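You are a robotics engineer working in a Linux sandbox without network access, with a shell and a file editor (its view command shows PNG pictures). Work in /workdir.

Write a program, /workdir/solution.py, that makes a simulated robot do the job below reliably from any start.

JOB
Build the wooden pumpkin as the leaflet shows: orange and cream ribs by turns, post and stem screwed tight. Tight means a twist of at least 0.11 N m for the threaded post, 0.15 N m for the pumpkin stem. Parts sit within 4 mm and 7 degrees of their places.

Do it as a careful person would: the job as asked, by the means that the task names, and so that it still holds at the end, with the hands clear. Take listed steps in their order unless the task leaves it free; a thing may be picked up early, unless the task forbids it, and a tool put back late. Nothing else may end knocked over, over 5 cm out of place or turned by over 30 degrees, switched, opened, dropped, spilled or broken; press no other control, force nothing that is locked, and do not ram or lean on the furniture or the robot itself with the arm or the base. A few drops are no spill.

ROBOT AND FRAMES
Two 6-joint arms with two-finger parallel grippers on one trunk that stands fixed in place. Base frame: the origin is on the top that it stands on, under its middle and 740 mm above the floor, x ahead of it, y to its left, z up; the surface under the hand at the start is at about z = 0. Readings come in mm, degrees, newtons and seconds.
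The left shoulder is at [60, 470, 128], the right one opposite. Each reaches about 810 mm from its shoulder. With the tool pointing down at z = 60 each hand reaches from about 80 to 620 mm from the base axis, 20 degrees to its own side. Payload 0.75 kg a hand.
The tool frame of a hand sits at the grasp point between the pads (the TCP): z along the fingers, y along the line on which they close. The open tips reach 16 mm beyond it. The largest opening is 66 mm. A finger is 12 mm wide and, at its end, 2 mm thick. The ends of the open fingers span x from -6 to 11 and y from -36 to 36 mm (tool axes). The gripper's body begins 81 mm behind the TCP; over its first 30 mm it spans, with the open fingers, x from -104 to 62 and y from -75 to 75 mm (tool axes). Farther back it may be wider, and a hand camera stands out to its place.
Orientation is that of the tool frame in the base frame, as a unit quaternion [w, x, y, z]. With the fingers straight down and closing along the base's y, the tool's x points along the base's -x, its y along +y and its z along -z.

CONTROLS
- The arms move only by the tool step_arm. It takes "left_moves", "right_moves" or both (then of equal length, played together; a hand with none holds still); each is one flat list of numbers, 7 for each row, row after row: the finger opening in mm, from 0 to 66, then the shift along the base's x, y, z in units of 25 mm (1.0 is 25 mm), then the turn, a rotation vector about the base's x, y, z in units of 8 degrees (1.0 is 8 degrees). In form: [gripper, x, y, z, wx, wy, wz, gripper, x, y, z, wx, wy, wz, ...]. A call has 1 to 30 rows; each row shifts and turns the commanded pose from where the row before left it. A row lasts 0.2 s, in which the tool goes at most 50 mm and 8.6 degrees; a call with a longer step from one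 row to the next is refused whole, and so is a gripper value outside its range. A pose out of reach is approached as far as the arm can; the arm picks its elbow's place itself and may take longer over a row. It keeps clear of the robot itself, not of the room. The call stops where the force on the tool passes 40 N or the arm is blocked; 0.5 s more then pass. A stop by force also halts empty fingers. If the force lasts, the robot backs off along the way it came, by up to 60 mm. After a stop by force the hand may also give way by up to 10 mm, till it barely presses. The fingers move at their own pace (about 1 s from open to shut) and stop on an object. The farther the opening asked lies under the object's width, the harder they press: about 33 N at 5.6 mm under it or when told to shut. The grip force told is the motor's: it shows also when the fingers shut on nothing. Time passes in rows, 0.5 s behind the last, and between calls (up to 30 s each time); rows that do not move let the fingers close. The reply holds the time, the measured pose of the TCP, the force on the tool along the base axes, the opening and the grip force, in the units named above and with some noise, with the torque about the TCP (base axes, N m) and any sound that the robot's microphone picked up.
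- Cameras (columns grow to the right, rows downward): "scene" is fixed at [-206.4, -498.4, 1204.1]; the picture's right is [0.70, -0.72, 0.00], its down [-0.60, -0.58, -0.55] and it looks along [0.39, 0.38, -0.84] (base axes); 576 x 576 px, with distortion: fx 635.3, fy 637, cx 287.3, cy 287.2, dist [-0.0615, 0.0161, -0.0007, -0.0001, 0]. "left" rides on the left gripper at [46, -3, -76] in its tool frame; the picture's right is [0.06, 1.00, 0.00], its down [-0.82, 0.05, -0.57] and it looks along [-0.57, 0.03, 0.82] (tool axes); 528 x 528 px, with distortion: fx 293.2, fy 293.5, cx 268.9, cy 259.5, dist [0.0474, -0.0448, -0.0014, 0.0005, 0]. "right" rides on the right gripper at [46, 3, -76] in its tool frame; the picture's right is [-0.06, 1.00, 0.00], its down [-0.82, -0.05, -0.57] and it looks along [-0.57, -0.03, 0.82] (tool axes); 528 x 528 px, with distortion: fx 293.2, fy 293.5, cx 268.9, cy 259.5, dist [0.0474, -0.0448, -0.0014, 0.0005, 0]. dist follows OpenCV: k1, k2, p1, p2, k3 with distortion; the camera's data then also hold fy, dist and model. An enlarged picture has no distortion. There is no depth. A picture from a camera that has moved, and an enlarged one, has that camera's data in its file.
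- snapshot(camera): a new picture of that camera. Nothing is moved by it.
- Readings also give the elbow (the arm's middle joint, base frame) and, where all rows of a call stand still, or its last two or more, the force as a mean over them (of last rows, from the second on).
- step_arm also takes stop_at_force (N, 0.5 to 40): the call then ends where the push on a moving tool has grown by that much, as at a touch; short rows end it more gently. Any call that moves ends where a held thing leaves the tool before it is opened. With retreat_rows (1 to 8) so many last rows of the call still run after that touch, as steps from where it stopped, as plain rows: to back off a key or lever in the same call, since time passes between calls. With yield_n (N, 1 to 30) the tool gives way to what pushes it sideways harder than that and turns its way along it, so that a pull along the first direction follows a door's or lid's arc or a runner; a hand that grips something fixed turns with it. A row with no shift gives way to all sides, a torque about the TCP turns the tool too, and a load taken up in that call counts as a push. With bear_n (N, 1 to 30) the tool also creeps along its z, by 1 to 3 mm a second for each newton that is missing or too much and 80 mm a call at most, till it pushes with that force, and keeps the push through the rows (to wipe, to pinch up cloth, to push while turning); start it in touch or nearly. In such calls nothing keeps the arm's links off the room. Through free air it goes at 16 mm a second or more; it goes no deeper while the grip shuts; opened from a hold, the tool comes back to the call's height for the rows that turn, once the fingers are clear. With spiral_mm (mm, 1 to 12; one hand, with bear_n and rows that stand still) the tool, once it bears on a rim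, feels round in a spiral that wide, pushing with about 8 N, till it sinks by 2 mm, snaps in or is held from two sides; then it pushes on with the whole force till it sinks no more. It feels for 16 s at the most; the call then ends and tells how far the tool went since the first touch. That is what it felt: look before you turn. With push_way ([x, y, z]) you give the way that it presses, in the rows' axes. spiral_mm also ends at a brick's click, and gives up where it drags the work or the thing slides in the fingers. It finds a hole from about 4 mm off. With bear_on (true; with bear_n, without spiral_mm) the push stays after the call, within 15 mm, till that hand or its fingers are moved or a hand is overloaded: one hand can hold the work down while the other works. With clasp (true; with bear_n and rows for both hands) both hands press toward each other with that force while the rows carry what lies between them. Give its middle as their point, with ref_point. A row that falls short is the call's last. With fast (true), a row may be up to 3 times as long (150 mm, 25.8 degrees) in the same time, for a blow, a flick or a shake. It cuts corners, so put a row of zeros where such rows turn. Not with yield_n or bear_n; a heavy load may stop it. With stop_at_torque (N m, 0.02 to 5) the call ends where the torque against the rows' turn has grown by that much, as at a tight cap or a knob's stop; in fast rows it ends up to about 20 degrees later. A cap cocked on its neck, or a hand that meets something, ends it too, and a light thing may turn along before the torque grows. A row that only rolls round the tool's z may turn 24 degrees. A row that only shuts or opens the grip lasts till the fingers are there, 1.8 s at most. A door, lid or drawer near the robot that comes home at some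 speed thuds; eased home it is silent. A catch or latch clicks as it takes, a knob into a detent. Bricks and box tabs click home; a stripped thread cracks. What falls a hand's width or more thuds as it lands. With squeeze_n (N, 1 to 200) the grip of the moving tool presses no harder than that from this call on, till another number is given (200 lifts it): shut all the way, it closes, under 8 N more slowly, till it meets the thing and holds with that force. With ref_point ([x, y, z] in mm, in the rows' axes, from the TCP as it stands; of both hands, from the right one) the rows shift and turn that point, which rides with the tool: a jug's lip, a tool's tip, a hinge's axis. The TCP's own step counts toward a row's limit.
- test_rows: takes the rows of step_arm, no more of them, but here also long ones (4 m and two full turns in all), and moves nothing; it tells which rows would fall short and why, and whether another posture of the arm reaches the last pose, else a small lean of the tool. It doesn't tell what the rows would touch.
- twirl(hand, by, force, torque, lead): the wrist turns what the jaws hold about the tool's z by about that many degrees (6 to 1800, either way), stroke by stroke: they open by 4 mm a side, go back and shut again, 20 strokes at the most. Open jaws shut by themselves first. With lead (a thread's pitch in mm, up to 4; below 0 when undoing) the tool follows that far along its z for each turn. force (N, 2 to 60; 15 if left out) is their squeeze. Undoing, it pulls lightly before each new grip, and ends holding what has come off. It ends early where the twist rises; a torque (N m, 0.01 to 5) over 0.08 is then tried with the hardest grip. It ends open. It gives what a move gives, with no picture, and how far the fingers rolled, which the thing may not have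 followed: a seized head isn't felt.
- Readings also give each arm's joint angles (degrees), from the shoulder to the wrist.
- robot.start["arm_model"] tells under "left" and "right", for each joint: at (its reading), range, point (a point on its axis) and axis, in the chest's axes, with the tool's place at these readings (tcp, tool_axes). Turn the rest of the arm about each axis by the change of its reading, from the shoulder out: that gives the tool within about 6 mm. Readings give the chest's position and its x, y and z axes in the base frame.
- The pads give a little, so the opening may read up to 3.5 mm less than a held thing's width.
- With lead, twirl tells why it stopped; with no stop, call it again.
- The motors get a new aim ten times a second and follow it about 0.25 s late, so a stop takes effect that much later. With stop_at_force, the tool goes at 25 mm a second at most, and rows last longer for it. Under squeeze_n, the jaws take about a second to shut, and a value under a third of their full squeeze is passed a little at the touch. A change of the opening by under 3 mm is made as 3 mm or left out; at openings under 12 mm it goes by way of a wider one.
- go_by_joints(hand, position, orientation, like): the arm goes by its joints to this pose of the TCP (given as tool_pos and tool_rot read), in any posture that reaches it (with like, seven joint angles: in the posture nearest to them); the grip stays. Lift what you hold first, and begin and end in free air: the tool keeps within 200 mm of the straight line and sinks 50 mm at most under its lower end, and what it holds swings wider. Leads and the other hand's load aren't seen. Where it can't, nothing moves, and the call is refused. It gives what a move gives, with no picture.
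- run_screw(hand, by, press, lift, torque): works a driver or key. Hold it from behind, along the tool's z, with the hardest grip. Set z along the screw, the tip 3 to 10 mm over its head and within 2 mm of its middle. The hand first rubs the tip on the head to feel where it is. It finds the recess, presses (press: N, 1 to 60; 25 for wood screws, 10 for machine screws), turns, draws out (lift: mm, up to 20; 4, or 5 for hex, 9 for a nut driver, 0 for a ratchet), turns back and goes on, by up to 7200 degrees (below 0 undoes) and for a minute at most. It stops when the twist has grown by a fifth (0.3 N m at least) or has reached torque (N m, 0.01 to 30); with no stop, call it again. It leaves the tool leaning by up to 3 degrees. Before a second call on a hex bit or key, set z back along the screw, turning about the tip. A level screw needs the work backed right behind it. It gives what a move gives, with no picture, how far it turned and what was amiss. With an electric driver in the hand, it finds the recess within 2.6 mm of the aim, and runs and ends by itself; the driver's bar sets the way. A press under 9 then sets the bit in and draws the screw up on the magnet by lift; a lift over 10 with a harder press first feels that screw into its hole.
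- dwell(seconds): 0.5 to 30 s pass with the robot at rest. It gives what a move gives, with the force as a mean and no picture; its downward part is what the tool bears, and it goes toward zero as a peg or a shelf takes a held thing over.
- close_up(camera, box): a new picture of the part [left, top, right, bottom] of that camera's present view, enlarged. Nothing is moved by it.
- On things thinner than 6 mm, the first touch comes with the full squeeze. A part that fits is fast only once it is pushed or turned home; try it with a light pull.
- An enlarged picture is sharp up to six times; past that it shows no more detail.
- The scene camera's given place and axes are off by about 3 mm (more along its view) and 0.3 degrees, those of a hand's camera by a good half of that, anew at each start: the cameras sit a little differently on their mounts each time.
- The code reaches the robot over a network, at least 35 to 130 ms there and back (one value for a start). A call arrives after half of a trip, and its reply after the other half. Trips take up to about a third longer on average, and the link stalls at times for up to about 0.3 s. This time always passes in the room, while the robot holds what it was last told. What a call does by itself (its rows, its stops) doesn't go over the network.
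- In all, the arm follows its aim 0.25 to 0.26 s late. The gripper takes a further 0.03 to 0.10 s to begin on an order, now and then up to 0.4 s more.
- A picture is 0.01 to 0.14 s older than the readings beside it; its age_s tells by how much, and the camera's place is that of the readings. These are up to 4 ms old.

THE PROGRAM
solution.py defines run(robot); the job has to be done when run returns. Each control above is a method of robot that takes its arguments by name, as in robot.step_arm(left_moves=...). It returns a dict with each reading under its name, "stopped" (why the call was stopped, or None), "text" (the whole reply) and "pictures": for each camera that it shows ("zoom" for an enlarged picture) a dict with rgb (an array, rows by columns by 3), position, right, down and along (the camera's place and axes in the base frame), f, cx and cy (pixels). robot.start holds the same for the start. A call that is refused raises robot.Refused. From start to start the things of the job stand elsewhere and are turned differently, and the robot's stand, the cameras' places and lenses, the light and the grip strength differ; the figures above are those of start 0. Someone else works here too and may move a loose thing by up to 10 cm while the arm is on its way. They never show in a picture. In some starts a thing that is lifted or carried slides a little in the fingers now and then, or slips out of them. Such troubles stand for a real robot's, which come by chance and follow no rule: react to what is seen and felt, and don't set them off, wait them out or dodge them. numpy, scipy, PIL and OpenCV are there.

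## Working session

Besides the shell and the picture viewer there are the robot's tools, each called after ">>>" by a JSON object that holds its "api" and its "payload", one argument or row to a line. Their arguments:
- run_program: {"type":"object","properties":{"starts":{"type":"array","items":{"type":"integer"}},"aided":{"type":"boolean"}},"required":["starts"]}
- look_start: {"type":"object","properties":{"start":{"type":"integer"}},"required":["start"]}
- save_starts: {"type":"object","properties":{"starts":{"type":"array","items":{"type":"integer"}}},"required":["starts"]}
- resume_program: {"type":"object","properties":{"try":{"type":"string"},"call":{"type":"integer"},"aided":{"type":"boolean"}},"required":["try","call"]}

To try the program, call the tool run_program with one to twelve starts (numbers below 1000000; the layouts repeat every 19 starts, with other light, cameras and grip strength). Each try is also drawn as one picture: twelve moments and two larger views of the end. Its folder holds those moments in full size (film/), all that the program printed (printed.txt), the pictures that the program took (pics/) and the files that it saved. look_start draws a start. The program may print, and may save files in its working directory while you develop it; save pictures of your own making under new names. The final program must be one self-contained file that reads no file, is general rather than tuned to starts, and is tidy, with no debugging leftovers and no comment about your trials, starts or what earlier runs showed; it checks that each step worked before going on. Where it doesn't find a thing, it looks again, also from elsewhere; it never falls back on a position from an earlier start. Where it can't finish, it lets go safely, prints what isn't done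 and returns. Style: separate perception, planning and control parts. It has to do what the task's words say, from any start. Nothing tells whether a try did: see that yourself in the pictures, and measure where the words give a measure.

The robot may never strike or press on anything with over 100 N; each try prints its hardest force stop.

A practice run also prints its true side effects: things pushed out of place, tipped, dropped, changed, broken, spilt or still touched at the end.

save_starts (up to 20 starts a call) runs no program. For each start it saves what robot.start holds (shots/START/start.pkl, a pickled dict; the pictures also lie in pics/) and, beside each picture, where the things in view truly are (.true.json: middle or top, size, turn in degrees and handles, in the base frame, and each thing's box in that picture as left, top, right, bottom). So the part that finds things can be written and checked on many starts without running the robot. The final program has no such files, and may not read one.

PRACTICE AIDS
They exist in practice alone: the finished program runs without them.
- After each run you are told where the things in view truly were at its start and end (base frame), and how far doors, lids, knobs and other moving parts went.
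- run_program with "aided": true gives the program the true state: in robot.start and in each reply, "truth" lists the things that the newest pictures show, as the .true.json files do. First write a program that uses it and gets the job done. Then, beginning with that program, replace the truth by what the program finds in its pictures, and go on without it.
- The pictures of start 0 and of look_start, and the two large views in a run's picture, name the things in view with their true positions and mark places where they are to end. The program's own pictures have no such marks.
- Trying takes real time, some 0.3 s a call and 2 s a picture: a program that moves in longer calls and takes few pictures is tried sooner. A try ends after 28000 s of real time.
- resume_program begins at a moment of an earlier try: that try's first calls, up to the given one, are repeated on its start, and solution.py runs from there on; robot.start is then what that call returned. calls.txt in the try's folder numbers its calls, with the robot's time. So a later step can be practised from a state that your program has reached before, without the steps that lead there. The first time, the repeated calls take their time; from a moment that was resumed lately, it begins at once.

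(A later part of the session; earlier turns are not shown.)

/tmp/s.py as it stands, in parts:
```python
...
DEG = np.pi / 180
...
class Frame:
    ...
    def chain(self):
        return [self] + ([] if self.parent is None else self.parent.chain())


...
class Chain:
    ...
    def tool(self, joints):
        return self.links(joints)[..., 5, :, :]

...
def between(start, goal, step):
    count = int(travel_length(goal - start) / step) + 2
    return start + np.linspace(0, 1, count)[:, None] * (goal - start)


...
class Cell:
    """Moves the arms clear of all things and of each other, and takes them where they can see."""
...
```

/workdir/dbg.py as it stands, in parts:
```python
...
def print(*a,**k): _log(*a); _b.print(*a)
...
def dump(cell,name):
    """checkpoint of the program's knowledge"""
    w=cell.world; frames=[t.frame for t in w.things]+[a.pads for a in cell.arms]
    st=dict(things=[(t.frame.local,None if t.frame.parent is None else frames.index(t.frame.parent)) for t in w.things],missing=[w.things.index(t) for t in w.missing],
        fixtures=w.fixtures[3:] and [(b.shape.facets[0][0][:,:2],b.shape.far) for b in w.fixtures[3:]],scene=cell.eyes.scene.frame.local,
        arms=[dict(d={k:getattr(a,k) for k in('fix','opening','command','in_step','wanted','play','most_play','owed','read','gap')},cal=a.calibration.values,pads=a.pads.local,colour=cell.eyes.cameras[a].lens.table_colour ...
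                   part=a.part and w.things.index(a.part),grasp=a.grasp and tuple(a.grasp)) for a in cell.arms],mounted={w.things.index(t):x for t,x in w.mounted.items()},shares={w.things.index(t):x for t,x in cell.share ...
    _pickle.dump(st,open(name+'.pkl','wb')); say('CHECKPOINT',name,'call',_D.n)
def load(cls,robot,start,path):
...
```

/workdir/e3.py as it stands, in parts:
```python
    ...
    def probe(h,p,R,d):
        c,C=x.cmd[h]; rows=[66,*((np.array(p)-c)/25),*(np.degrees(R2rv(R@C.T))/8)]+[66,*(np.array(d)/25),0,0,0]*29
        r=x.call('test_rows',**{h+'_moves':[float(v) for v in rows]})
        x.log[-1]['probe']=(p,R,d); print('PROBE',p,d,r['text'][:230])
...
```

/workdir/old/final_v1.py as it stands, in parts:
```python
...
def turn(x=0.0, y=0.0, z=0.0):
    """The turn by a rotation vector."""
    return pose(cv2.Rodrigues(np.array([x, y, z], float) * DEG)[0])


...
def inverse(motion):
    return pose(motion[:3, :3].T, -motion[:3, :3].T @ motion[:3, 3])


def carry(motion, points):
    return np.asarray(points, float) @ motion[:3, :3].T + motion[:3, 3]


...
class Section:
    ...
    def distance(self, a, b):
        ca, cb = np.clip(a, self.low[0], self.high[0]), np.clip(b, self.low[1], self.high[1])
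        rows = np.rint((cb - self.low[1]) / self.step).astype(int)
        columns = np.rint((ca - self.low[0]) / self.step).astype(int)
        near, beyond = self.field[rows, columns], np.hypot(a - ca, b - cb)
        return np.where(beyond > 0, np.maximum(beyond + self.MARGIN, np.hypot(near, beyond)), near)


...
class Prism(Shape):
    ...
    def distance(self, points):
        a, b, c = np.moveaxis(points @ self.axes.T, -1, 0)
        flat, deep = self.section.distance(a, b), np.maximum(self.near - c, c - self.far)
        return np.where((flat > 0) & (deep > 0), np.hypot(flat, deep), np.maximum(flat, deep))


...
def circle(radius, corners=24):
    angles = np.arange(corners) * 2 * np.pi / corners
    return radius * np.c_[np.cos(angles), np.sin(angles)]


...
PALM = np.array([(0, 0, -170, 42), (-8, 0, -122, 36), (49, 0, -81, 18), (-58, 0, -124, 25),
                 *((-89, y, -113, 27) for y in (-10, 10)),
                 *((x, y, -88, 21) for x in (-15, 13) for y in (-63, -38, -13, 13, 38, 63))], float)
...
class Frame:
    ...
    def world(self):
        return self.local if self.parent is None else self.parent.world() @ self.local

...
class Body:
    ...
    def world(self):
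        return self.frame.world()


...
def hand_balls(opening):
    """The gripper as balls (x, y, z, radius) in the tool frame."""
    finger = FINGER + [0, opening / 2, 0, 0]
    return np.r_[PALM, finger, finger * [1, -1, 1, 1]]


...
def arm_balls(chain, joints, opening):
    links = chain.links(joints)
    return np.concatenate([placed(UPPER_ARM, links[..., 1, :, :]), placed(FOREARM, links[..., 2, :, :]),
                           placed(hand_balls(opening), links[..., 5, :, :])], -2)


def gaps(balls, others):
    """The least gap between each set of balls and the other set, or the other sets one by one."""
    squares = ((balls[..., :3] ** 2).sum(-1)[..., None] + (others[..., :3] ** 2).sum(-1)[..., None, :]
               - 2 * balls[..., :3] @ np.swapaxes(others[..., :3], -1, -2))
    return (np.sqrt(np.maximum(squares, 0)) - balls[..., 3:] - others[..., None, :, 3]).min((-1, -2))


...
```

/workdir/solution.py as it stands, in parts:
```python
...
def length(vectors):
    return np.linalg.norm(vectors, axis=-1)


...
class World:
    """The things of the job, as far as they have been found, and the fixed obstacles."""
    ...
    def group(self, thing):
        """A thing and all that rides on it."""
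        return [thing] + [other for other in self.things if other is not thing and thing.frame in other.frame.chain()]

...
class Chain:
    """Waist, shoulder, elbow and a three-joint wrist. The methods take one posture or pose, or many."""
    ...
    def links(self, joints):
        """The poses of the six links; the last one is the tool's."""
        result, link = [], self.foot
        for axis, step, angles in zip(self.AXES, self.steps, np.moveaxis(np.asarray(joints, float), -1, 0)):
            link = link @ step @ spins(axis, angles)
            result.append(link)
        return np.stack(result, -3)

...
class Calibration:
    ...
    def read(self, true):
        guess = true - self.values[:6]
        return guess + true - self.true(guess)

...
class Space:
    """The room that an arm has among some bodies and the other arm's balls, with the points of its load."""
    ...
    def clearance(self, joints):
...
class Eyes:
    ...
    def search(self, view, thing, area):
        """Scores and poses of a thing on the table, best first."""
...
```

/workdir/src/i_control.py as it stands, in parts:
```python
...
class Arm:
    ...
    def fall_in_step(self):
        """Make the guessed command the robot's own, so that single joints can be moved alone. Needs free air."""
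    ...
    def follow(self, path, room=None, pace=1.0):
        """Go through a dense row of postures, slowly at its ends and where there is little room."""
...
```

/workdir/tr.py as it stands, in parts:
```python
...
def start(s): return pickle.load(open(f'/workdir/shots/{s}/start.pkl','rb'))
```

```bash
cd /workdir && cat mk.sh; cat > x16.py <<'EOF'
import pickle, re
def run(robot):
    cell=Cell(robot); rng=np.random.default_rng(5); out=[]
    for arm in cell.arms:
        arm.fall_in_step()
    for arm in cell.arms:
        arm.follow(between(arm.joints,np.array([arm.chain.outward*10,-30,90,0,100,0.]),4.0))
    for arm in cell.arms:
        ch=arm.nominal
        for n in range(700):
            goal=rng.uniform(ch.low,ch.high); goal[0]=rng.uniform(-100,100)
            goal[3]=np.clip(rng.normal()*60,-170,170)
            if n%2: goal[2]=rng.uniform(120,175); goal[1]=rng.uniform(-70,30)
            path=arm.command+np.linspace(0,1,31)[:,None]*(goal-arm.command)
            tools=ch.tool(path)
            ok=np.cumprod(tools[:,2,3]>-20).astype(bool); path,tools=path[ok],tools[ok]
            rows=[]
            for a,b in zip(tools,tools[1:]):
                rows+=[66,*(b[:3,3]-a[:3,3])/25,*Rotation.from_matrix(b[:3,:3]@a[:3,:3].T).as_rotvec()/DEG/8]
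            try: r=robot.test_rows(**{arm.side+'_moves':[float(v) for v in rows]})
            except robot.Refused as e:
                continue
            if n<5: print(r['text'][:500])
            out.append((arm.side,path,r['text']))
    pickle.dump(out,open('probe.pkl','wb'))
EOF
./mk.sh src/[a-y]_*.py x16.py
```

```text
#!/bin/bash
# build an experiment: library files + script
cat "$@" > /workdir/solution.py
```

>>> {"api": "run_program", "payload": {
  "starts": [0],
  "aided": true
}}

```text
start 0: the program ran to its end; ended at 158 s after 1404 calls; force stops 0; side effects: none; picture: runs/066_start0/film.png
truly, at the start (base frame, mm): round pumpkin base middle [248.0, -5.0, 19.0], turned -89.0 degrees; orange rib middle [401.0, 407.0, 78.0], turned -145.0 degrees; cream rib middle [452.0, 335.0, 78.0], turned -145.0 degrees; orange rib middle [426.0, 371.0, 78.0], turned -145.0 degrees; cream rib middle [417.0, -289.0, 78.0], turned 154.0 degrees; orange rib middle [436.0, -249.0, 78.0], turned 154.0 degrees; cream rib middle [477.0, 299.0, 78.0], turned -145.0 degrees; orange rib middle [398.0, -328.0, 78.0], turned 154.0 degrees; cream rib middle [378.0, -368.0, 78.0], turned 154.0 degrees; green crown middle [294.0, 163.0, 11.0], turned -92.0 degrees; wooden leaf middle [97.0, -290.0, 43.0], turned -174.0 degrees; wooden leaf middle [101.0, -334.0, 43.0], turned -174.0 degrees; threaded post middle [497.0, 259.0, 81.0], turned 125.0 degrees; pumpkin stem middle [159.0, -142.0, 22.0], turned 103.0 degrees; long rib rack middle [446.0, 331.0, 11.0], turned -55.0 degrees; short rib rack middle [401.0, -306.0, 11.0], turned -116.0 degrees
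truly, at the end (base frame, mm): round pumpkin base middle [248.0, -5.0, 19.0], turned -89.0 degrees; orange rib middle [401.0, 407.0, 78.0], turned -145.0 degrees; cream rib middle [452.0, 335.0, 78.0], turned -145.0 degrees; orange rib middle [426.0, 371.0, 78.0], turned -145.0 degrees; cream rib middle [417.0, -289.0, 78.0], turned 154.0 degrees; orange rib middle [436.0, -249.0, 78.0], turned 154.0 degrees; cream rib middle [477.0, 299.0, 78.0], turned -145.0 degrees; orange rib middle [398.0, -328.0, 78.0], turned 154.0 degrees; cream rib middle [378.0, -368.0, 78.0], turned 154.0 degrees; green crown middle [294.0, 163.0, 11.0], turned -92.0 degrees; wooden leaf middle [97.0, -290.0, 43.0], turned -174.0 degrees; wooden leaf middle [101.0, -334.0, 43.0], turned -174.0 degrees; threaded post middle [497.0, 259.0, 81.0], turned 125.0 degrees; pumpkin stem middle [159.0, -142.0, 22.0], turned 103.0 degrees; short rib rack middle [401.0, -306.0, 11.0], turned -116.0 degrees; long rib rack middle [446.0, 331.0, 11.0], turned -55.0 degrees
every row is in reach
left hand would fall short: row 25, 26, 27, 28, 29, 30 (row 25: the arm would meet the robot's body; short by 17.0 mm and 5.0 degrees; no clear posture reaches the last pose from here; it does with the tool turned by [-7.0, 22.0, 19.0] degrees about the base axes)
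left hand would fall short: row 30 (row 30: the arm would meet the robot's body; short by 13.0 mm and 7.0 degrees; no clear posture reaches the last pose from here; it does with the tool turned by [-10.0, -5.0, -9.0] degrees about the base axes)
every row is in reach
every row is in reach
every row is in reach
right hand would fall short: row 27, 28, 29, 30 (row 27: the arm would meet the robot's body; short by 6.0 mm and 3.0 degrees; no clear posture reaches the last pose from here; it does with the tool turned by [-20.0, 4.0, -22.0] degrees about the base axes)
right hand would fall short: row 28, 29, 30 (row 28: the arm would meet the robot's body; short by 14.0 mm and 6.0 degrees; no clear posture reaches the last pose from here; it does with the tool turned by [19.0, 20.0, -11.0] degrees about the base axes)
every row is in reach
right hand would fall short: row 26, 27, 28, 29, 30 (row 26: the arm would meet the robot's body; short by 20.0 mm and 6.0 degrees; no clear posture reaches the last pose from here; it does with the tool turned by [-17.0, -18.0, -17.0] degrees about the base axes)
```

```bash
cd /workdir && cat src/*.py > solution.py; cat > a20.py <<'EOF'
import pickle,re,numpy as np
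exec(open('solution.py').read())
np.set_printoptions(linewidth=220,suppress=True,precision=1)
out=pickle.load(open('runs/066_start0/probe.pkl','rb'))
s=pickle.load(open('shots/0/start.pkl','rb'))
ch={k:Chain(s['arm_model'][k],np.array(s['chest position'])) for k in('left','right')}
W=World([c.shoulder for c in ch.values()])
from collections import Counter
print(Counter(re.search(r'\(row \d+: ([^;]*)',t).group(1) if 'short' in t else t for _,_,t in out))
bad=[];good=[]
for side,path,t in out:
    m=re.search(r'\(row (\d+): ([^;]*); short by ([\d.]+) mm and ([\d.]+)',t)
    if not m: good+=[(side,q) for q in path[1:]]; continue
    k=int(m.group(1))
    good+=[(side,q) for q in path[1:k]]
    if 'body' in m.group(2):
        tl=ch[side].tool(path[k-1:k+1]); d=length(tl[1,:3,3]-tl[0,:3,3])
        f=np.clip(1-float(m.group(3))/max(d,1e-6),0,1)
        bad.append((side,path[k-1]+f*(path[k]-path[k-1]),path[k]))
pickle.dump((good,bad),open('gb.pkl','wb'))
sp={k:Space(ch[k],66,W.fixtures,()) for k in ch}
for k in sp: sp[k].TABLE_WIDTH=5000; sp[k].TABLE_DEPTH=5000; sp[k].FLOOR=-500
cl=np.array([sp[sd].clearance(q)[0] for sd,q,_ in bad])
print(len(bad),np.percentile(cl,[5,25,50,75,90,95,99]))
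for i in np.argsort(-cl)[:70]:
    sd,q,_=bad[i]; L=ch[sd].links(q); print(sd,round(cl[i],1),q,'tcp',L[5,:3,3],'wrist',L[4,:3,3],'elbow',L[2,:3,3])
EOF
python3 a20.py
```

```text
Counter({'every row is in reach': 748, "the arm would meet the robot's body": 644, "the arm can't take that pose from this posture": 8})
644 [-14.1  15.   40.   40.   40.   40.   40. ]
left 40.0 [-17.5  -3.3 137.7 -24.6  89.8 -17.3] tcp [159.  351.6  91. ] wrist [304.6 393.2 221.2] elbow [ 99.9 457.5 430.9]
left 40.0 [ 65.6 -29.2 120.6  -5.6  58.1 -72.3] tcp [201.9 742.5 240.5] wrist [144.9 657.  411.8] elbow [ 20.7 383.9 418.8]
left 40.0 [ 65.7 -56.7 135.1 -12.2  36.7  30.8] tcp [188.  693.2 320.7] wrist [ 91.  539.  402.7] elbow [-29.8 271.1 342.3]
left 40.0 [  5.5 -88.2  47.7  20.3  85.9 115. ] tcp [-305.6  504.4  557.1] wrist [-430.9  422.8  424.7] elbow [-236.8  441.5  196.7]
left 40.0 [-76.9 -73.5  90.5 -66.2  52.3  -0.5] tcp [-100.6  522.   655.5] wrist [ 18.4 648.7 557.1] elbow [ -1.4 733.9 270.2]
left 40.0 [-76.5 -23.8 127.8 -56.5  40.3  35.6] tcp [ 37.8  99.6 248.3] wrist [112.1 251.8 354.1] elbow [ 44.4 535.  426.5]
left 40.0 [  65.5   23.4   39.7   42.    74.9 -114.5] tcp [ 171.1 1026.6  411.1] wrist [242.6 871.9 515.3] elbow [131.8 628.3 379.7]
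left 40.0 [ -77.4  -27.5   54.7  -88.3  115.7 -131.6] tcp [-112.1  414.4  608.9] wrist [ 71.1 419.7 688.3] elbow [ 41.2 553.8 421.6]
left 40.0 [-76.8 -38.6 120.4  17.5  89.8 108.7] tcp [160.3 304.5 253.9] wrist [ 95.5 317.8 442.4] elbow [ 27.9 607.  399.6]
left 40.0 [-77.1 -61.9  74.3  50.6  89.4  78.9] tcp [199.7 551.  589.7] wrist [ 21.5 637.6 614.8] elbow [  7.1 700.7 321.9]
left 40.0 [-50.4 -89.2  56.6  94.9  93.7  80.6] tcp [-85.8 957.5 424.4] wrist [-234.   825.1  444.4] elbow [-130.9  700.6  191.6]
left 40.0 [-76.3 -34.  125.   87.9  86.2 127.2] tcp [299.5 328.4 397.3] wrist [102.9 293.9 404.8] elbow [ 31.8 585.3 409.9]
left 40.0 [-47.8 -88.7 129.1  -2.5  85.4 143.7] tcp [ 92.3 421.5 305.8] wrist [-10.  547.1 422.6] elbow [-140.8  691.3  194.3]
left 40.0 [ 65.2 -42.4  48.1  -9.9  72.2 102.9] tcp [116.5 514.5 730.1] wrist [  5.9 353.5 688.2] elbow [ -6.6 326.4 389.6]
right 40.0 [-65.6  -9.3 142.1  72.2  83.6 116.1] tcp [ 316.9 -579.   170. ] wrist [ 154.9 -679.6  229.7] elbow [  64.1 -479.2  433.6]
right 40.0 [-46.4 -88.1  96.9 -42.8  82.5 -58.1] tcp [-109.6 -486.9  497.1] wrist [-113.8 -287.2  493.6] elbow [-145.4 -254.   197.1]
right 40.0 [-65.7 -11.8  49.  -70.8 109.6   3.4] tcp [ -25.2 -713.2  581.9] wrist [ 133.1 -632.1  672.9] elbow [  58.6 -466.9  433.7]
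right 40.0 [-65.3 -19.6 124.4 -84.   59.5  53.4] tcp [  46.2 -849.5  310.7] wrist [ 162.5 -693.   354. ] elbow [  41.3 -429.4  430.5]
right 40.0 [ -65.7  -17.9  144.5   13.1   54.8 -125.9] tcp [ 177.1 -639.7   56.6] wrist [ 144.3 -657.1  252.9] elbow [  45.3 -437.5  431.7]
right 40.0 [-66.3 -63.6  98.6   7.3 102.9  32.9] tcp [ 107.6 -516.9  412.9] wrist [  31.7 -405.5  560.2] elbow [ -37.4 -247.9  314.4]
right 40.0 [-65.6 -21.4 139.4  69.7  96.2  35.9] tcp [ 295.4 -538.1  237.6] wrist [ 147.1 -661.9  288.2] elbow [  37.5 -420.6  428.9]
right 40.0 [ 76.6  -6.5  78.9 -48.3  77.7  64.8] tcp [ 292.4 -123.6  412.7] wrist [ 132.1 -167.3  523.7] elbow [  65.7 -445.4  432.7]
right 40.0 [-65.7  -0.3 133.4 -53.2  46.6  27.7] tcp [  84.4 -807.3   65.7] wrist [ 173.7 -722.4  222.9] elbow [  83.8 -523.   428.2]
left 40.0 [ 65.6 -24.6  82.4 108.9  49.  -10.7] tcp [ 40.9 773.3 696.4] wrist [135.6 637.  585.4] elbow [ 30.7 405.8 425.6]
right 40.0 [ -65.7  -66.3   56.5 -102.9   60.3   74.2] tcp [-240.9 -214.1  689.6] wrist [ -64.2 -194.6  598.5] elbow [ -43.2 -241.2  302.9]
right 40.0 [ 77.   -6.8 134.5 -79.5  96.1  53.4] tcp [ 300.2 -297.5  233.6] wrist [ 118.8 -215.5  249.3] elbow [  65.3 -446.7  432.8]
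right 40.0 [  76.8  -48.3  141.5   21.3   60.4 -109.6] tcp [  45.3 -256.5  187.9] wrist [  86.2 -357.9  355.1] elbow [  17.8 -649.5  371.8]
right 40.0 [-65.5 -62.1  40.8 -32.8  55.  -67.4] tcp [-128.8 -270.   757. ] wrist [ -84.  -154.6  600.2] elbow [ -38.6 -253.9  320.8]
right 40.0 [  77.   -56.   105.9   26.    59.  -121.2] tcp [  30.  -266.4  487.4] wrist [  63.  -456.6  538.5] elbow [  11.2 -679.9  344.9]
left 40.0 [ 65.2 -68.9  88.1   6.5  66.5  88.7] tcp [ 57.2 513.8 590.1] wrist [ -7.  325.3 574.8] elbow [-48.5 235.5 291.6]
left 40.0 [ 66.4 -37.5 151.3 -66.1  90.4  27.7] tcp [269.3 493.5 207.7] wrist [115.5 597.6 281.2] elbow [  5.8 346.  402.2]
left 40.0 [-76.6  31.   34.9 -16.8  92.7  58.1] tcp [131.2 -77.  298.5] wrist [171.1   3.7 476.8] elbow [107.6 270.1 354.4]
left 40.0 [-76.7 -52.7 119.6  13.5  37.1 -98.7] tcp [148.2 217.9 429.9] wrist [ 76.7 398.9 475. ] elbow [ 13.4 667.3 357.1]
left 40.0 [ 65.5 -79.2 104.8  38.3  96.9  12.9] tcp [-61.8 499.2 424.2] wrist [ -3.8 330.  513.2] elbow [-57.5 212.  242.6]
left 40.0 [-77.7 -79.  126.4 -42.4  45.8  -8.7] tcp [-10.6 340.3 463.1] wrist [ 46.6 531.  446.8] elbow [ -0.5 746.7 243.7]
right 40.0 [ 76.2 -33.7  69.1 -12.5  37.5 132.3] tcp [ 143.7 -238.   715.9] wrist [  73.4 -414.8  655.2] elbow [  32.1 -583.5  410.5]
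left 40.0 [-75.3 -59.  123.3  31.7  65.5 128.6] tcp [199.2 315.1 360.1] wrist [ 70.9 427.9 463.5] elbow [  2.5 689.4 333.3]
left 40.0 [-76.6  32.   72.1  12.4 116.8 -47.4] tcp [182.8 118.1 131.1] wrist [175.6 -16.8 278.3] elbow [108.3 266.4 351. ]
left 40.0 [ 66.2 -38.4 152.4 128.   76.5 136.9] tcp [ 11.1 738.2 368.2] wrist [114.1 592.8 277.9] elbow [  3.4 342.2 400. ]
left 40.0 [ 66.4 -49.8  69.8 -50.4  80.2 -43.5] tcp [215.4 447.6 637.8] wrist [ 24.7 389.4 648.9] elbow [-16.4 295.2 367. ]
left 40.0 [  65.   -49.5  132.6    0.3   78.9 -113.9] tcp [130.9 624.6 214. ] wrist [105.7 568.4 404. ] elbow [-20.1 298.4 368.1]
left 40.0 [ 65.3 -46.4  48.5 -25.4  68.  -32.8] tcp [134.  441.2 746.2] wrist [ -9.1 319.9 677.7] elbow [-13.7 309.9 377.9]
left 40.0 [ -77.2    0.5  128.6  -32.5   76.8 -131.1] tcp [  8.3 225.8  82.3] wrist [125.3 182.6 238.3] elbow [ 73.6 409.7 427.5]
left 40.0 [ 65.5  19.   94.4 -40.9 109.   32.3] tcp [302.  703.5 167.7] wrist [237.8 860.8 272.8] elbow [123.8 610.3 392.2]
left 40.0 [ -77.3    6.3  122.6    3.5   61.3 -132.8] tcp [134.3 189.4  34.7] wrist [131.7 152.7 231.1] elbow [ 80.2 380.3 419.6]
left 40.0 [-76.6  28.   80.6  57.1  37.9 104.7] tcp [300.  -95.8 156. ] wrist [170.2   5.3 269.3] elbow [104.6 281.9 364.9]
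left 40.0 [65.5 -2.4 71.8 24.5 65.5 28.8] tcp [183.8 922.8 410.1] wrist [196.  768.1 535.9] elbow [ 79.3 512.6 430.2]
left 40.0 [ 65.5   5.8 149.6  70.6 100.9 -64.2] tcp [-50.4 673.8 154.9] wrist [149.1 665.3 147.8] elbow [ 97.1 551.5 420.4]
left 40.0 [-30.2 -88.6  52.    6.8  45.4 124.6] tcp [-318.2  709.8  632.6] wrist [-352.4  710.2  435.8] elbow [-198.1  620.3  194.8]
left 40.0 [-39.9  -1.1 148.4  62.2  50.8 114.7] tcp [319.4 431.8  31.7] wrist [225.6 331.5 176.8] elbow [101.1 435.7 429.1]
left 40.0 [-76.5  -5.8 119.7 -83.5  96.1 -73.9] tcp [-68.  157.2 299. ] wrist [130.6 175.4 310.9] elbow [ 66.6 442.1 432.5]
left 40.0 [  65.6  -24.1   83.5  -40.   104.6 -105.6] tcp [264.6 620.9 425.7] wrist [138.2 643.  578.8] elbow [ 31.7 407.8 426.1]
left 40.0 [ 65.6   9.4  93.1  14.9  80.1 -70. ] tcp [176.  848.9 156.1] wrist [225.5 835.1 349.1] elbow [104.5 568.4 414.2]
right 40.0 [ 76.8   1.8  89.6 -23.9  56.2   8.7] tcp [234.3 -21.5 264.2] wrist [ 144.3 -110.8  418.6] elbow [  75.7 -402.8  425.9]
left 40.0 [ -76.5  -27.2  139.5  -23.2   90.8 -132.5] tcp [ 11.7 333.8 139.7] wrist [105.1 282.1 308.5] elbow [ 40.2 552.1 422. ]
left 40.0 [ 65.5 -24.8 109.   33.   77.7  37.5] tcp [ 81.8 774.  296.9] wrist [154.  676.4 455.5] elbow [ 30.1 404.9 425.3]
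left 40.0 [-76.5 -32.4 120.8  47.2 103.5 154.5] tcp [232.6 360.9 288.5] wrist [104.  285.8 421.6] elbow [ 34.2 577.5 413.2]
left 40.0 [ 65.4 -61.1 135.8  -6.1  85.1 -93.5] tcp [130.6 574.1 217.5] wrist [ 83.1 520.8 404. ] elbow [-37.4 257.6 325.2]
left 40.0 [ 65.3 -19.9 132.3  56.9  52.6 100.5] tcp [ 69.1 807.6 189.8] wrist [156.5 680.  316.1] elbow [ 40.5 428.  430.3]
left 40.0 [ 66.  -52.5 129.1  10.7  79.   93.8] tcp [ 96.4 641.7 248.5] wrist [ 96.6 552.4 427.2] elbow [-22.2 285.8 357.9]
left 40.0 [-75.4 -49.4  82.9 -50.2  54.1 -60.4] tcp [-28.2 315.  658.9] wrist [ 54.1 492.5 618.4] elbow [ 12.4 653.  368.4]
left 40.0 [ 65.4  -5.6 148.4  51.2  91.2 -52.6] tcp [-36.3 634.  121.2] wrist [147.7 662.2 193.5] elbow [ 72.3 497.1 432.4]
left 40.0 [  65.5  -57.6  125.8  -77.    57.5 -140.2] tcp [279.9 557.4 455.3] wrist [ 83.4 521.8 450.5] elbow [-31.9 268.4 338.8]
left 40.0 [ 67.8 -40.2  67.3 -80.1  62.6  48.2] tcp [243.2 456.7 730.6] wrist [ 55.4 459.  662.6] elbow [  3.8 332.7 395.4]
left 40.0 [ 65.6 -18.1 136.3  32.1  45.9   7.8] tcp [111.7 768.4 117.1] wrist [154.1 677.6 289.9] elbow [ 44.8 436.9 431.6]
left 40.0 [ 65.2 -25.9 111.6 -34.1  99.8  21. ] tcp [243.9 605.5 281.1] wrist [152.9 671.4 446.2] elbow [ 27.4 399.9 423.9]
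left 40.0 [ 65.6  -2.7 116.6 -57.9 100.6 -84.2] tcp [311.8 623.4 228.5] wrist [191.6 761.1 309. ] elbow [ 78.5 511.2 430.5]
left 40.0 [ 65.6 -53.1 125.3   2.6 102.8 -32.1] tcp [ 92.7 563.5 248.5] wrist [ 93.5 544.1 447.3] elbow [-24.6 284.  355.5]
right 40.0 [-66.1 -35.4  83.9  18.4  94.7 -48.5] tcp [ 203.4 -638.6  453.6] wrist [ 100.2 -560.8  605.9] elbow [   9.2 -355.4  407. ]
left 40.0 [ 64.1 -49.1  90.3 -74.4  31.5 -30.4] tcp [212.9 555.1 704.8] wrist [ 64.3 479.1 595.1] elbow [-22.2 301.3 369.5]
```

```bash
cd /workdir && cat > a21.py <<'EOF'
import pickle,re,numpy as np
exec(open('old/final_v1.py').read())
np.set_printoptions(linewidth=220,suppress=True,precision=0)
s=pickle.load(open('shots/0/start.pkl','rb'))
ch={k:Chain(s['arm_model'][k],np.array(s['chest position'])) for k in('left','right')}
W=World([c.shoulder for c in ch.values()])
good,bad=pickle.load(open('gb.pkl','rb'))
sp={k:Space(ch[k],66,W.fixtures,()) for k in ch}
for k in sp: sp[k].TABLE_WIDTH=5000; sp[k].TABLE_DEPTH=5000; sp[k].FLOOR=-500; sp[k].FAR=200
sw=lambda sd,q:q[0]*ch[sd].outward
print('good swing',np.percentile([sw(*g) for g in good],[0,100]),'lean',min(q[1] for _,q in good))
for sd in ch:
    a=np.array([q[0] for d,q in good if d==sd]); print(sd,round(a.min(),2),round(a.max(),2))
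rest=[(sd,q,q2) for sd,q,q2 in bad if -75.5<sw(sd,q2)<64.5 and q2[1]>-87]
cl=np.array([sp[sd].clearance(q)[0] for sd,q,_ in rest])
print(len(rest),np.percentile(cl,[5,25,50,75,90,95,99]))
for i in np.argsort(-cl)[:60]:
    sd,q,_=rest[i]; L=ch[sd].links(q); m=[1,ch[sd].outward,1]; print(sd[0],round(cl[i]),q,'tcp',L[5,:3,3]*m,'wrist',L[4,:3,3]*m,'x',L[5,:3,0]*m*100)
EOF
python3 a21.py
```

```text
good swing [-79.  71.] lean -89.28818431349302
left -78.52 70.52
right -68.65 77.4
264 [-20.  -2.  12.  28.  39.  44.  90.]
r 200 [-63. -39.  71.  40.  72. -76.] tcp [248. 567. 629.] wrist [ 68. 485. 653.] x [-41.  72. -56.]
l 173 [-74. -51.  92. -44.  62. -64.] tcp [-13. 283. 576.] wrist [ 60. 468. 589.] x [-93.  37.   3.]
r 156 [-62. -60. 112. -49. 101.  54.] tcp [-44. 589. 387.] wrist [ 64. 477. 512.] x [ 48. -40. -78.]
l 51 [ 53. -19. 140.   5.  81.  11.] tcp [129. 591.  90.] wrist [188. 643. 274.] x [-70. -59.  39.]
l 51 [ 38.  13. 127.   8. 111. -55.] tcp [145. 571. 112.] wrist [309. 667. 174.] x [ 31. -83.  47.]
r 51 [ 17.  -8. 140.  25.  90. -15.] tcp [150. 353.  98.] wrist [290. 400. 233.] x [-69.  46.  56.]
r 50 [-28.   5. 133. -18. 101.  47.] tcp [140. 579. 101.] wrist [313. 603. 199.] x [-12. -90.  43.]
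l 49 [-17.  -3. 138. -25.  90. -17.] tcp [159. 352.  91.] wrist [305. 393. 221.] x [-65.  -8.  75.]
r 48 [ 48.  29. 135. -36. 115.  -3.] tcp [217. 455. 113.] wrist [246. 262.  71.] x [ -9. -22.  97.]
l 47 [-40.  -1. 148.  62.  51. 115.] tcp [319. 432.  32.] wrist [226. 332. 177.] x [ 85. -47.  23.]
l 46 [ 16.   1. 133.   1.  94.  11.] tcp [184. 509.  84.] wrist [329. 547. 217.] x [-68.  -0.  74.]
r 45 [-13. -14. 142. -21.  78. -23.] tcp [181. 571.  80.] wrist [274. 521. 249.] x [-81.  25.  52.]
r 45 [-10.  -4. 135.   2.  83. -80.] tcp [210. 489.  68.] wrist [319. 518. 232.] x [-35.  93.   7.]
r 44 [   4.   -6.  136.    5.   83. -103.] tcp [208. 442.  72.] wrist [317. 452. 238.] x [ 20.  96. -19.]
l 44 [ 23.   2. 146.  35.  48. 116.] tcp [210. 626.  -5.] wrist [271. 558. 173.] x [54. 83. 13.]
l 43 [ -32.   -3.  149.  -22.   30. -130.] tcp [233. 316. -15.] wrist [238. 357. 180.] x [ 44. -88.  17.]
l 42 [  7.  -0. 136.  -5.  82.  90.] tcp [209. 470.  57.] wrist [328. 503. 214.] x [-18.  98.  -7.]
l 41 [ 53.   4. 135. -19.  87. -37.] tcp [198. 547.  64.] wrist [227. 693. 197.] x [ 21. -68.  70.]
r 41 [ 22. -15. 144. -16.  76.  69.] tcp [204. 472.  69.] wrist [257. 392. 244.] x [-78. -63.  -5.]
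l 41 [ -4.   3. 135.  16.  84.  55.] tcp [208. 516.  58.] wrist [334. 450. 199.] x [-19.  81.  55.]
r 41 [-52.  -3. 134.   4.  92.  19.] tcp [153. 565.  88.] wrist [225. 683. 232.] x [-16. -72.  67.]
l 41 [ 48.   5. 133. -11.  88. 145.] tcp [188. 553.  62.] wrist [252. 682. 201.] x [ -9.  75. -66.]
r 41 [ 34. -16. 153. -51.  50. -84.] tcp [286. 458.  51.] wrist [208. 369. 211.] x [78. 30. 55.]
r 40 [ -2. -14. 148. -35.  70. -11.] tcp [201. 582.  66.] wrist [261. 476. 224.] x [-79.  33.  52.]
l 39 [  8. -15. 144.  14.  68. -94.] tcp [212. 536.  58.] wrist [271. 499. 245.] x [  4. -98. -21.]
l 39 [ -61.   15.  141.   37.   98. -153.] tcp [213. 441.  89.] wrist [184. 247. 128.] x [-25. -16. -96.]
l 39 [ 29.   1. 147. -49.  86. -67.] tcp [238. 396.  90.] wrist [256. 578. 171.] x [ 63. -37.  69.]
r 38 [-38.  -3. 150.  56.  72.  70.] tcp [277. 438.  70.] wrist [225. 597. 179.] x [ 71. -22.  67.]
l 38 [-37.  16. 141.  40.  82. 102.] tcp [240. 496.  40.] wrist [264. 317. 125.] x [98. 17.  7.]
l 37 [ 41.  -7. 139.  -7.  74. -93.] tcp [192. 555.  54.] wrist [245. 629. 232.] x [ 74. -67.   6.]
l 37 [ 20.   2. 145.  45. 102.  72.] tcp [102. 634. 134.] wrist [279. 551. 175.] x [19. 74. 65.]
r 37 [ -7. -10. 139.  20.  95. -15.] tcp [178. 416. 112.] wrist [298. 501. 248.] x [-79.  17.  59.]
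l 36 [ -3.   2. 152.  57.  79. -24.] tcp [189. 628.  74.] wrist [260. 459. 154.] x [-78.  -4.  62.]
l 36 [  8.   7. 131.   5. 108. -35.] tcp [169. 502. 115.] wrist [353. 509. 193.] x [-28. -64.  72.]
r 36 [ 47.   6. 144. -52. 101. -83.] tcp [253. 488. 134.] wrist [224. 292. 162.] x [87. -5. 50.]
r 35 [ -1.  -2. 134.   4.  89. -94.] tcp [199. 459.  78.] wrist [330. 473. 228.] x [ -0. 100. -10.]
r 35 [-26. -10. 159.  52.  49. -59.] tcp [247. 430.  17.] wrist [204. 541. 177.] x [-97. -19. -13.]
r 35 [ 57.  37. 135.  32. 118.   6.] tcp [ 42. 326. 104.] wrist [209. 243.  33.] x [ 31. -18.  93.]
l 35 [-34.   1. 137.  -4.  79.  49.] tcp [174. 375.  46.] wrist [280. 320. 206.] x [-5. 93. 36.]
l 34 [-29.  -7. 156. -53.  42. -43.] tcp [174. 286.   8.] wrist [217. 384. 177.] x [-47. -71.  53.]
r 34 [  7. -11. 155. -63.  48. -78.] tcp [278. 574.  43.] wrist [236. 447. 191.] x [64. 48. 60.]
r 34 [-51.  27. 125.  -1.  97. -64.] tcp [146. 582.  31.] wrist [267. 724. 103.] x [-78.  46.  42.]
l 33 [-41.  -7. 159. -59.  74. 102.] tcp [ 29. 279.  72.] wrist [183. 364. 167.] x [-11.  83. -55.]
r 33 [  1.  22. 140. -39.  88. -29.] tcp [180. 593.  42.] wrist [322. 466. 100.] x [-1. 41. 91.]
r 33 [-38. -10. 156.  41.  47. -34.] tcp [243. 491.  11.] wrist [197. 576. 185.] x [-82. -56.   6.]
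l 33 [ 49.  -4. 159. -70.  77. -13.] tcp [281. 447.  90.] wrist [169. 596. 160.] x [  3. -40.  91.]
r 32 [ 51.  11. 132.  -0.  87. -47.] tcp [150. 358.  44.] wrist [245. 239. 173.] x [30. 80. 52.]
l 32 [-35. -14. 146. -17.  65.  89.] tcp [158. 339.  47.] wrist [230. 352. 233.] x [ 38.  90. -21.]
r 31 [ 61.  13. 147. -41. 110.  64.] tcp [203. 466. 141.] wrist [170. 270. 126.] x [-96.  15.  22.]
r 31 [-35. -14. 144. -26.  85. -23.] tcp [103. 606.  93.] wrist [238. 592. 240.] x [-74.  -5.  67.]
l 31 [ -3.  20. 162. -79.  92. 110.] tcp [157. 269.  99.] wrist [207. 462.  89.] x [-93.  23. -30.]
l 30 [ 15.  -9. 144.  15.  75. -52.] tcp [168. 549.  51.] wrist [275. 528. 218.] x [-45. -87.  18.]
l 30 [ -2. -24. 160. -47.  53.  71.] tcp [201. 348.  49.] wrist [200. 466. 211.] x [-76.  52. -39.]
r 30 [-55.   6. 149. -49.  92.  17.] tcp [ -7. 637. 100.] wrist [186. 649. 147.] x [-15. -60.  78.]
l 30 [ -0. -17. 143.  26.  91.   2.] tcp [162. 557. 112.] wrist [271. 470. 255.] x [-79.   2.  61.]
r 30 [  2. -28. 149.  -3.  64.  51.] tcp [213. 475.  69.] wrist [229. 465. 267.] x [-67. -74.   1.]
l 30 [ 33. -20. 139. -20. 113. 112.] tcp [148. 452. 174.] wrist [240. 587. 288.] x [-37.  73. -57.]
r 29 [-52. -15. 152.  23.  49.  70.] tcp [212. 568.  22.] wrist [174. 614. 212.] x [ 72. -63.  30.]
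l 29 [-16. -16. 154. -26.  60.  73.] tcp [166. 360.  33.] wrist [230. 421. 212.] x [-34.  92. -19.]
l 29 [-27. -15. 162.  65.  58. -26.] tcp [257. 542.  54.] wrist [188. 405. 182.] x [-71.  64.  30.]
```

```bash
cd /workdir && cat > a22.py <<'EOF'
import pickle,re,numpy as np
exec(open('old/final_v1.py').read())
np.set_printoptions(linewidth=220,suppress=True,precision=0)
s=pickle.load(open('shots/0/start.pkl','rb'))
ch={k:Chain(s['arm_model'][k],np.array(s['chest position'])) for k in('left','right')}
W=World([c.shoulder for c in ch.values()])
good,bad=pickle.load(open('gb.pkl','rb'))
sw=lambda sd,q:q[0]*ch[sd].outward
def ok(sd,q): return -75.5<sw(sd,q)<64.5 and q[1]>-87 and length(ch[sd].links(q)[4,:2,3]-ch[sd].shoulder[:2])>60
rest=[(sd,q) for sd,q,q2 in bad if ok(sd,q2)]
good=[g for g in good if ok(*g)]
def feats(L):
    out=[]
    for sd,q in L:
        b=arm_balls(ch[sd],q,66); up,b=b[:6],b[6:]; hand=b[7:]
        ped=W.fixtures[1+(sd=='right')]
        d=ped.shape.distance(carry(inverse(ped.world()),b[:,:3]))-b[:,3]
        p=W.fixtures[0].shape.distance(b[:,:3])-b[:,3]
        k=d.argmin()
        out.append((d[7:19+7].min(),d[7+18:].min(),d[:7].min(),p.min(),gaps(hand,up),k,b[k,2]))
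    return np.array(out)
B,G=feats(rest),feats(good)
pickle.dump((rest,good,B,G),open('gb2.pkl','wb'))
print('good min: palm, finger, forearm, pole, upper');
for p in (0,0.1,0.3,1,3): print(p,np.percentile(G[:,:5],p,axis=0))
w=(B[:,:5]-np.percentile(G[:,:5],0.1,axis=0)).argmin(1)
for j in range(5):
    if (w==j).any(): print(j,(w==j).sum(),np.percentile(B[w==j,j],[0,10,25,50,75,90,97,100]))
ped=np.minimum(B[:,0],B[:,1]); 
for k in np.unique(B[w<2,5]):
    m=(w<2)&(B[:,5]==k); gm=(G[:,5]==k); print(int(k)-7,m.sum(),'bad',np.sort(ped[m])[[0,m.sum()//2,-1]],'good low',np.sort(np.minimum(G[gm,0],G[gm,1]))[:4], np.r_[PALM,hand_balls(66)[len(PALM):]][int(k)-7] if k>=7 else '')
EOF
python3 a22.py
```

```text
good min: palm, finger, forearm, pole, upper
0 [-30. -27. -25. -30.   2.]
0.1 [-8. -8. 23. 51. 25.]
0.3 [ 4.  4. 39. 78. 35.]
1 [ 23.  22.  57. 122.  52.]
3 [ 46.  49.  80. 176.  79.]
0 42 [-30. -21.  -8.   9.  20.  29.  34.  38.]
1 118 [-27. -16.  -5.  11.  27.  41.  47.  51.]
2 32 [-7. 20. 34. 43. 52. 62. 64. 66.]
3 2 [-1. -1. -0.  1.  2.  3.  3.  3.]
4 53 [-1. 13. 19. 26. 35. 53. 69. 73.]
2 10 bad [ 1. 19. 29.] good low [-2. -0.  1.  3.] [ 49.   0. -81.  18.]
4 7 bad [-27.  -9.  24.] good low [-24. -21. -12. -11.] [ -89.  -10. -113.   27.]
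5 9 bad [-30.   2.  38.] good low [-30. -26. -22. -15.] [ -89.   10. -113.   27.]
6 2 bad [-21. -11. -11.] good low [-21. -11. -10.  -7.] [-15. -63. -88.  21.]
11 3 bad [-21.   3.  24.] good low [-19.  -7.   5.  12.] [-15.  63. -88.  21.]
12 6 bad [-7. 17. 30.] good low [-6. -4. -3.  5.] [ 13. -63. -88.  21.]
17 5 bad [-11.  10.  30.] good low [-6. -2.  8. 13.] [ 13.  63. -88.  21.]
18 24 bad [-21.   9.  50.] good low [-21. -16. -16. -15.] [-5. 34. 14.  2.]
19 1 bad [24. 24. 24.] good low [-14.  -9.  -6.  -1.] [ 0. 34. 14.  2.]
20 23 bad [-21.   6.  49.] good low [-21. -14. -14.  -8.] [ 5. 34. 14.  2.]
24 2 bad [-20. -12. -12.] good low [-16. -12.  -8.  -7.] [-6. 36.  5.  3.]
29 1 bad [11. 11. 11.] good low [24. 31. 31. 34.] [ 7. 37. -1.  4.]
30 2 bad [-15.   0.   0.] good low [-13.   1.  21.  30.] [-8. 39. -8.  6.]
32 1 bad [18. 18. 18.] good low [ 6. 10. 18. 29.] [ 8. 39. -8.  6.]
33 1 bad [18. 18. 18.] good low [ 3. 13. 18. 27.] [ -9.  41. -17.   8.]
35 2 bad [ 7. 14. 14.] good low [ 4.  8. 12. 16.] [  9.  41. -17.   8.]
36 2 bad [15. 33. 33.] good low [-23.  -9.  -2.  15.] [-11.  43. -28.  10.]
38 2 bad [-16.  -4.  -4.] good low [-12.  -1.  16.  21.] [ 11.  43. -28.  10.]
41 3 bad [18. 22. 31.] good low [14. 22. 22. 23.] [ 12.  45. -41.  12.]
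42 2 bad [-27.  -9.  -9.] good low [-27.  -3.  42.  51.] [-15.  49. -59.  16.]
44 2 bad [ 5. 23. 23.] good low [ 6. 10. 26. 29.] [ 15.  49. -59.  16.]
45 4 bad [-17.  25.  41.] good low [-16. -11.  -3.   2.] [ -5. -34.  14.   2.]
47 28 bad [-15.  21.  51.] good low [-13. -10.  -9.  -7.] [  5. -34.  14.   2.]
48 1 bad [-21. -21. -21.] good low [-16.   4.  16.  47.] [ -6. -35.  10.   2.]
50 3 bad [-22. -14.  51.] good low [-21. -14. -14.  -6.] [  6. -35.  10.   2.]
53 1 bad [3. 3. 3.] good low [33. 40. 40. 42.] [  6. -36.   5.   3.]
56 2 bad [12. 17. 17.] good low [15. 18. 19. 23.] [  7. -37.  -1.   4.]
57 1 bad [20. 20. 20.] good low [30. 40. 62. 82.] [ -8. -39.  -8.   6.]
60 2 bad [-15.  25.  25.] good low [-13.  -3.  10.  20.] [ -9. -41. -17.   8.]
62 2 bad [ 5. 11. 11.] good low [12. 12. 14. 17.] [  9. -41. -17.   8.]
63 1 bad [-12. -12. -12.] good low [-8.  1. 16. 19.] [-11. -43. -28.  10.]
65 1 bad [30. 30. 30.] good low [ 5. 11. 29. 30.] [ 11. -43. -28.  10.]
71 4 bad [-1. 11. 41.] good low [-12.  -1.   2.   5.] [ 15. -49. -59.  16.]
```

```bash
cd /workdir && cat > a23.py <<'EOF'
import pickle,re,numpy as np
exec(open('old/final_v1.py').read())
s=pickle.load(open('shots/0/start.pkl','rb'))
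ch={k:Chain(s['arm_model'][k],np.array(s['chest position'])) for k in('left','right')}
rest,good,B,G=pickle.load(open('gb2.pkl','rb'))
good=[g for g,f in zip(good,G) if f[[0,1,2,4]].min()<110]
print(len(good))
def pts(sd,q,waist):
    L=ch[sd].links(q); T=L[5]
    P=carry(T,[(0,0,0),(0,0,-88),(0,0,-200)])-ch[sd].shoulder*[1,1,0]
    if waist: P=carry(turn(z=-q[0]),P)
    return P*[1,ch[sd].outward,1]
im=np.full((1000,1500,3),255,np.uint8)
for r,waist in enumerate((0,1)):
  for c,(k,view) in enumerate(((0,'xy'),(0,'rz'),(1,'rz'))):
    o=np.array([c*500+(250 if view=='xy' else 60),r*500+(250 if view=='xy' else 430)])
    for v in range(-200,401,50):
        cv2.line(im,(int(o[0]+v),r*500),(int(o[0]+v),r*500+499),(220,220,220) if v else (0,0,0)); 
        if -70<v or view=='xy' and v<250: cv2.line(im,(c*500,int(o[1]-v)),(c*500+499,int(o[1]-v)),(220,220,220) if v else (0,0,0))
    for L,col,rad in((good,(0,170,0),1),(rest,(0,0,255),2)):
        for sd,q in L:
            p=pts(sd,q,waist)[k]
            if view=='xy' and p[2]>120: continue
            u=(p[0],p[1]) if view=='xy' else ((np.hypot(p[0],p[1]) if not waist else p[0]),p[2])
            if waist and view=='rz' and abs(p[1])>70: continue
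            if abs(u[0])<(250 if view=='xy' else 430) and u[1]<(250 if view=='xy' else 420): cv2.circle(im,(int(o[0]+u[0]),int(o[1]-u[1])),rad,col,-1)
cv2.imwrite('m.png',im)
EOF
python3 a23.py
```

```text
7958
```

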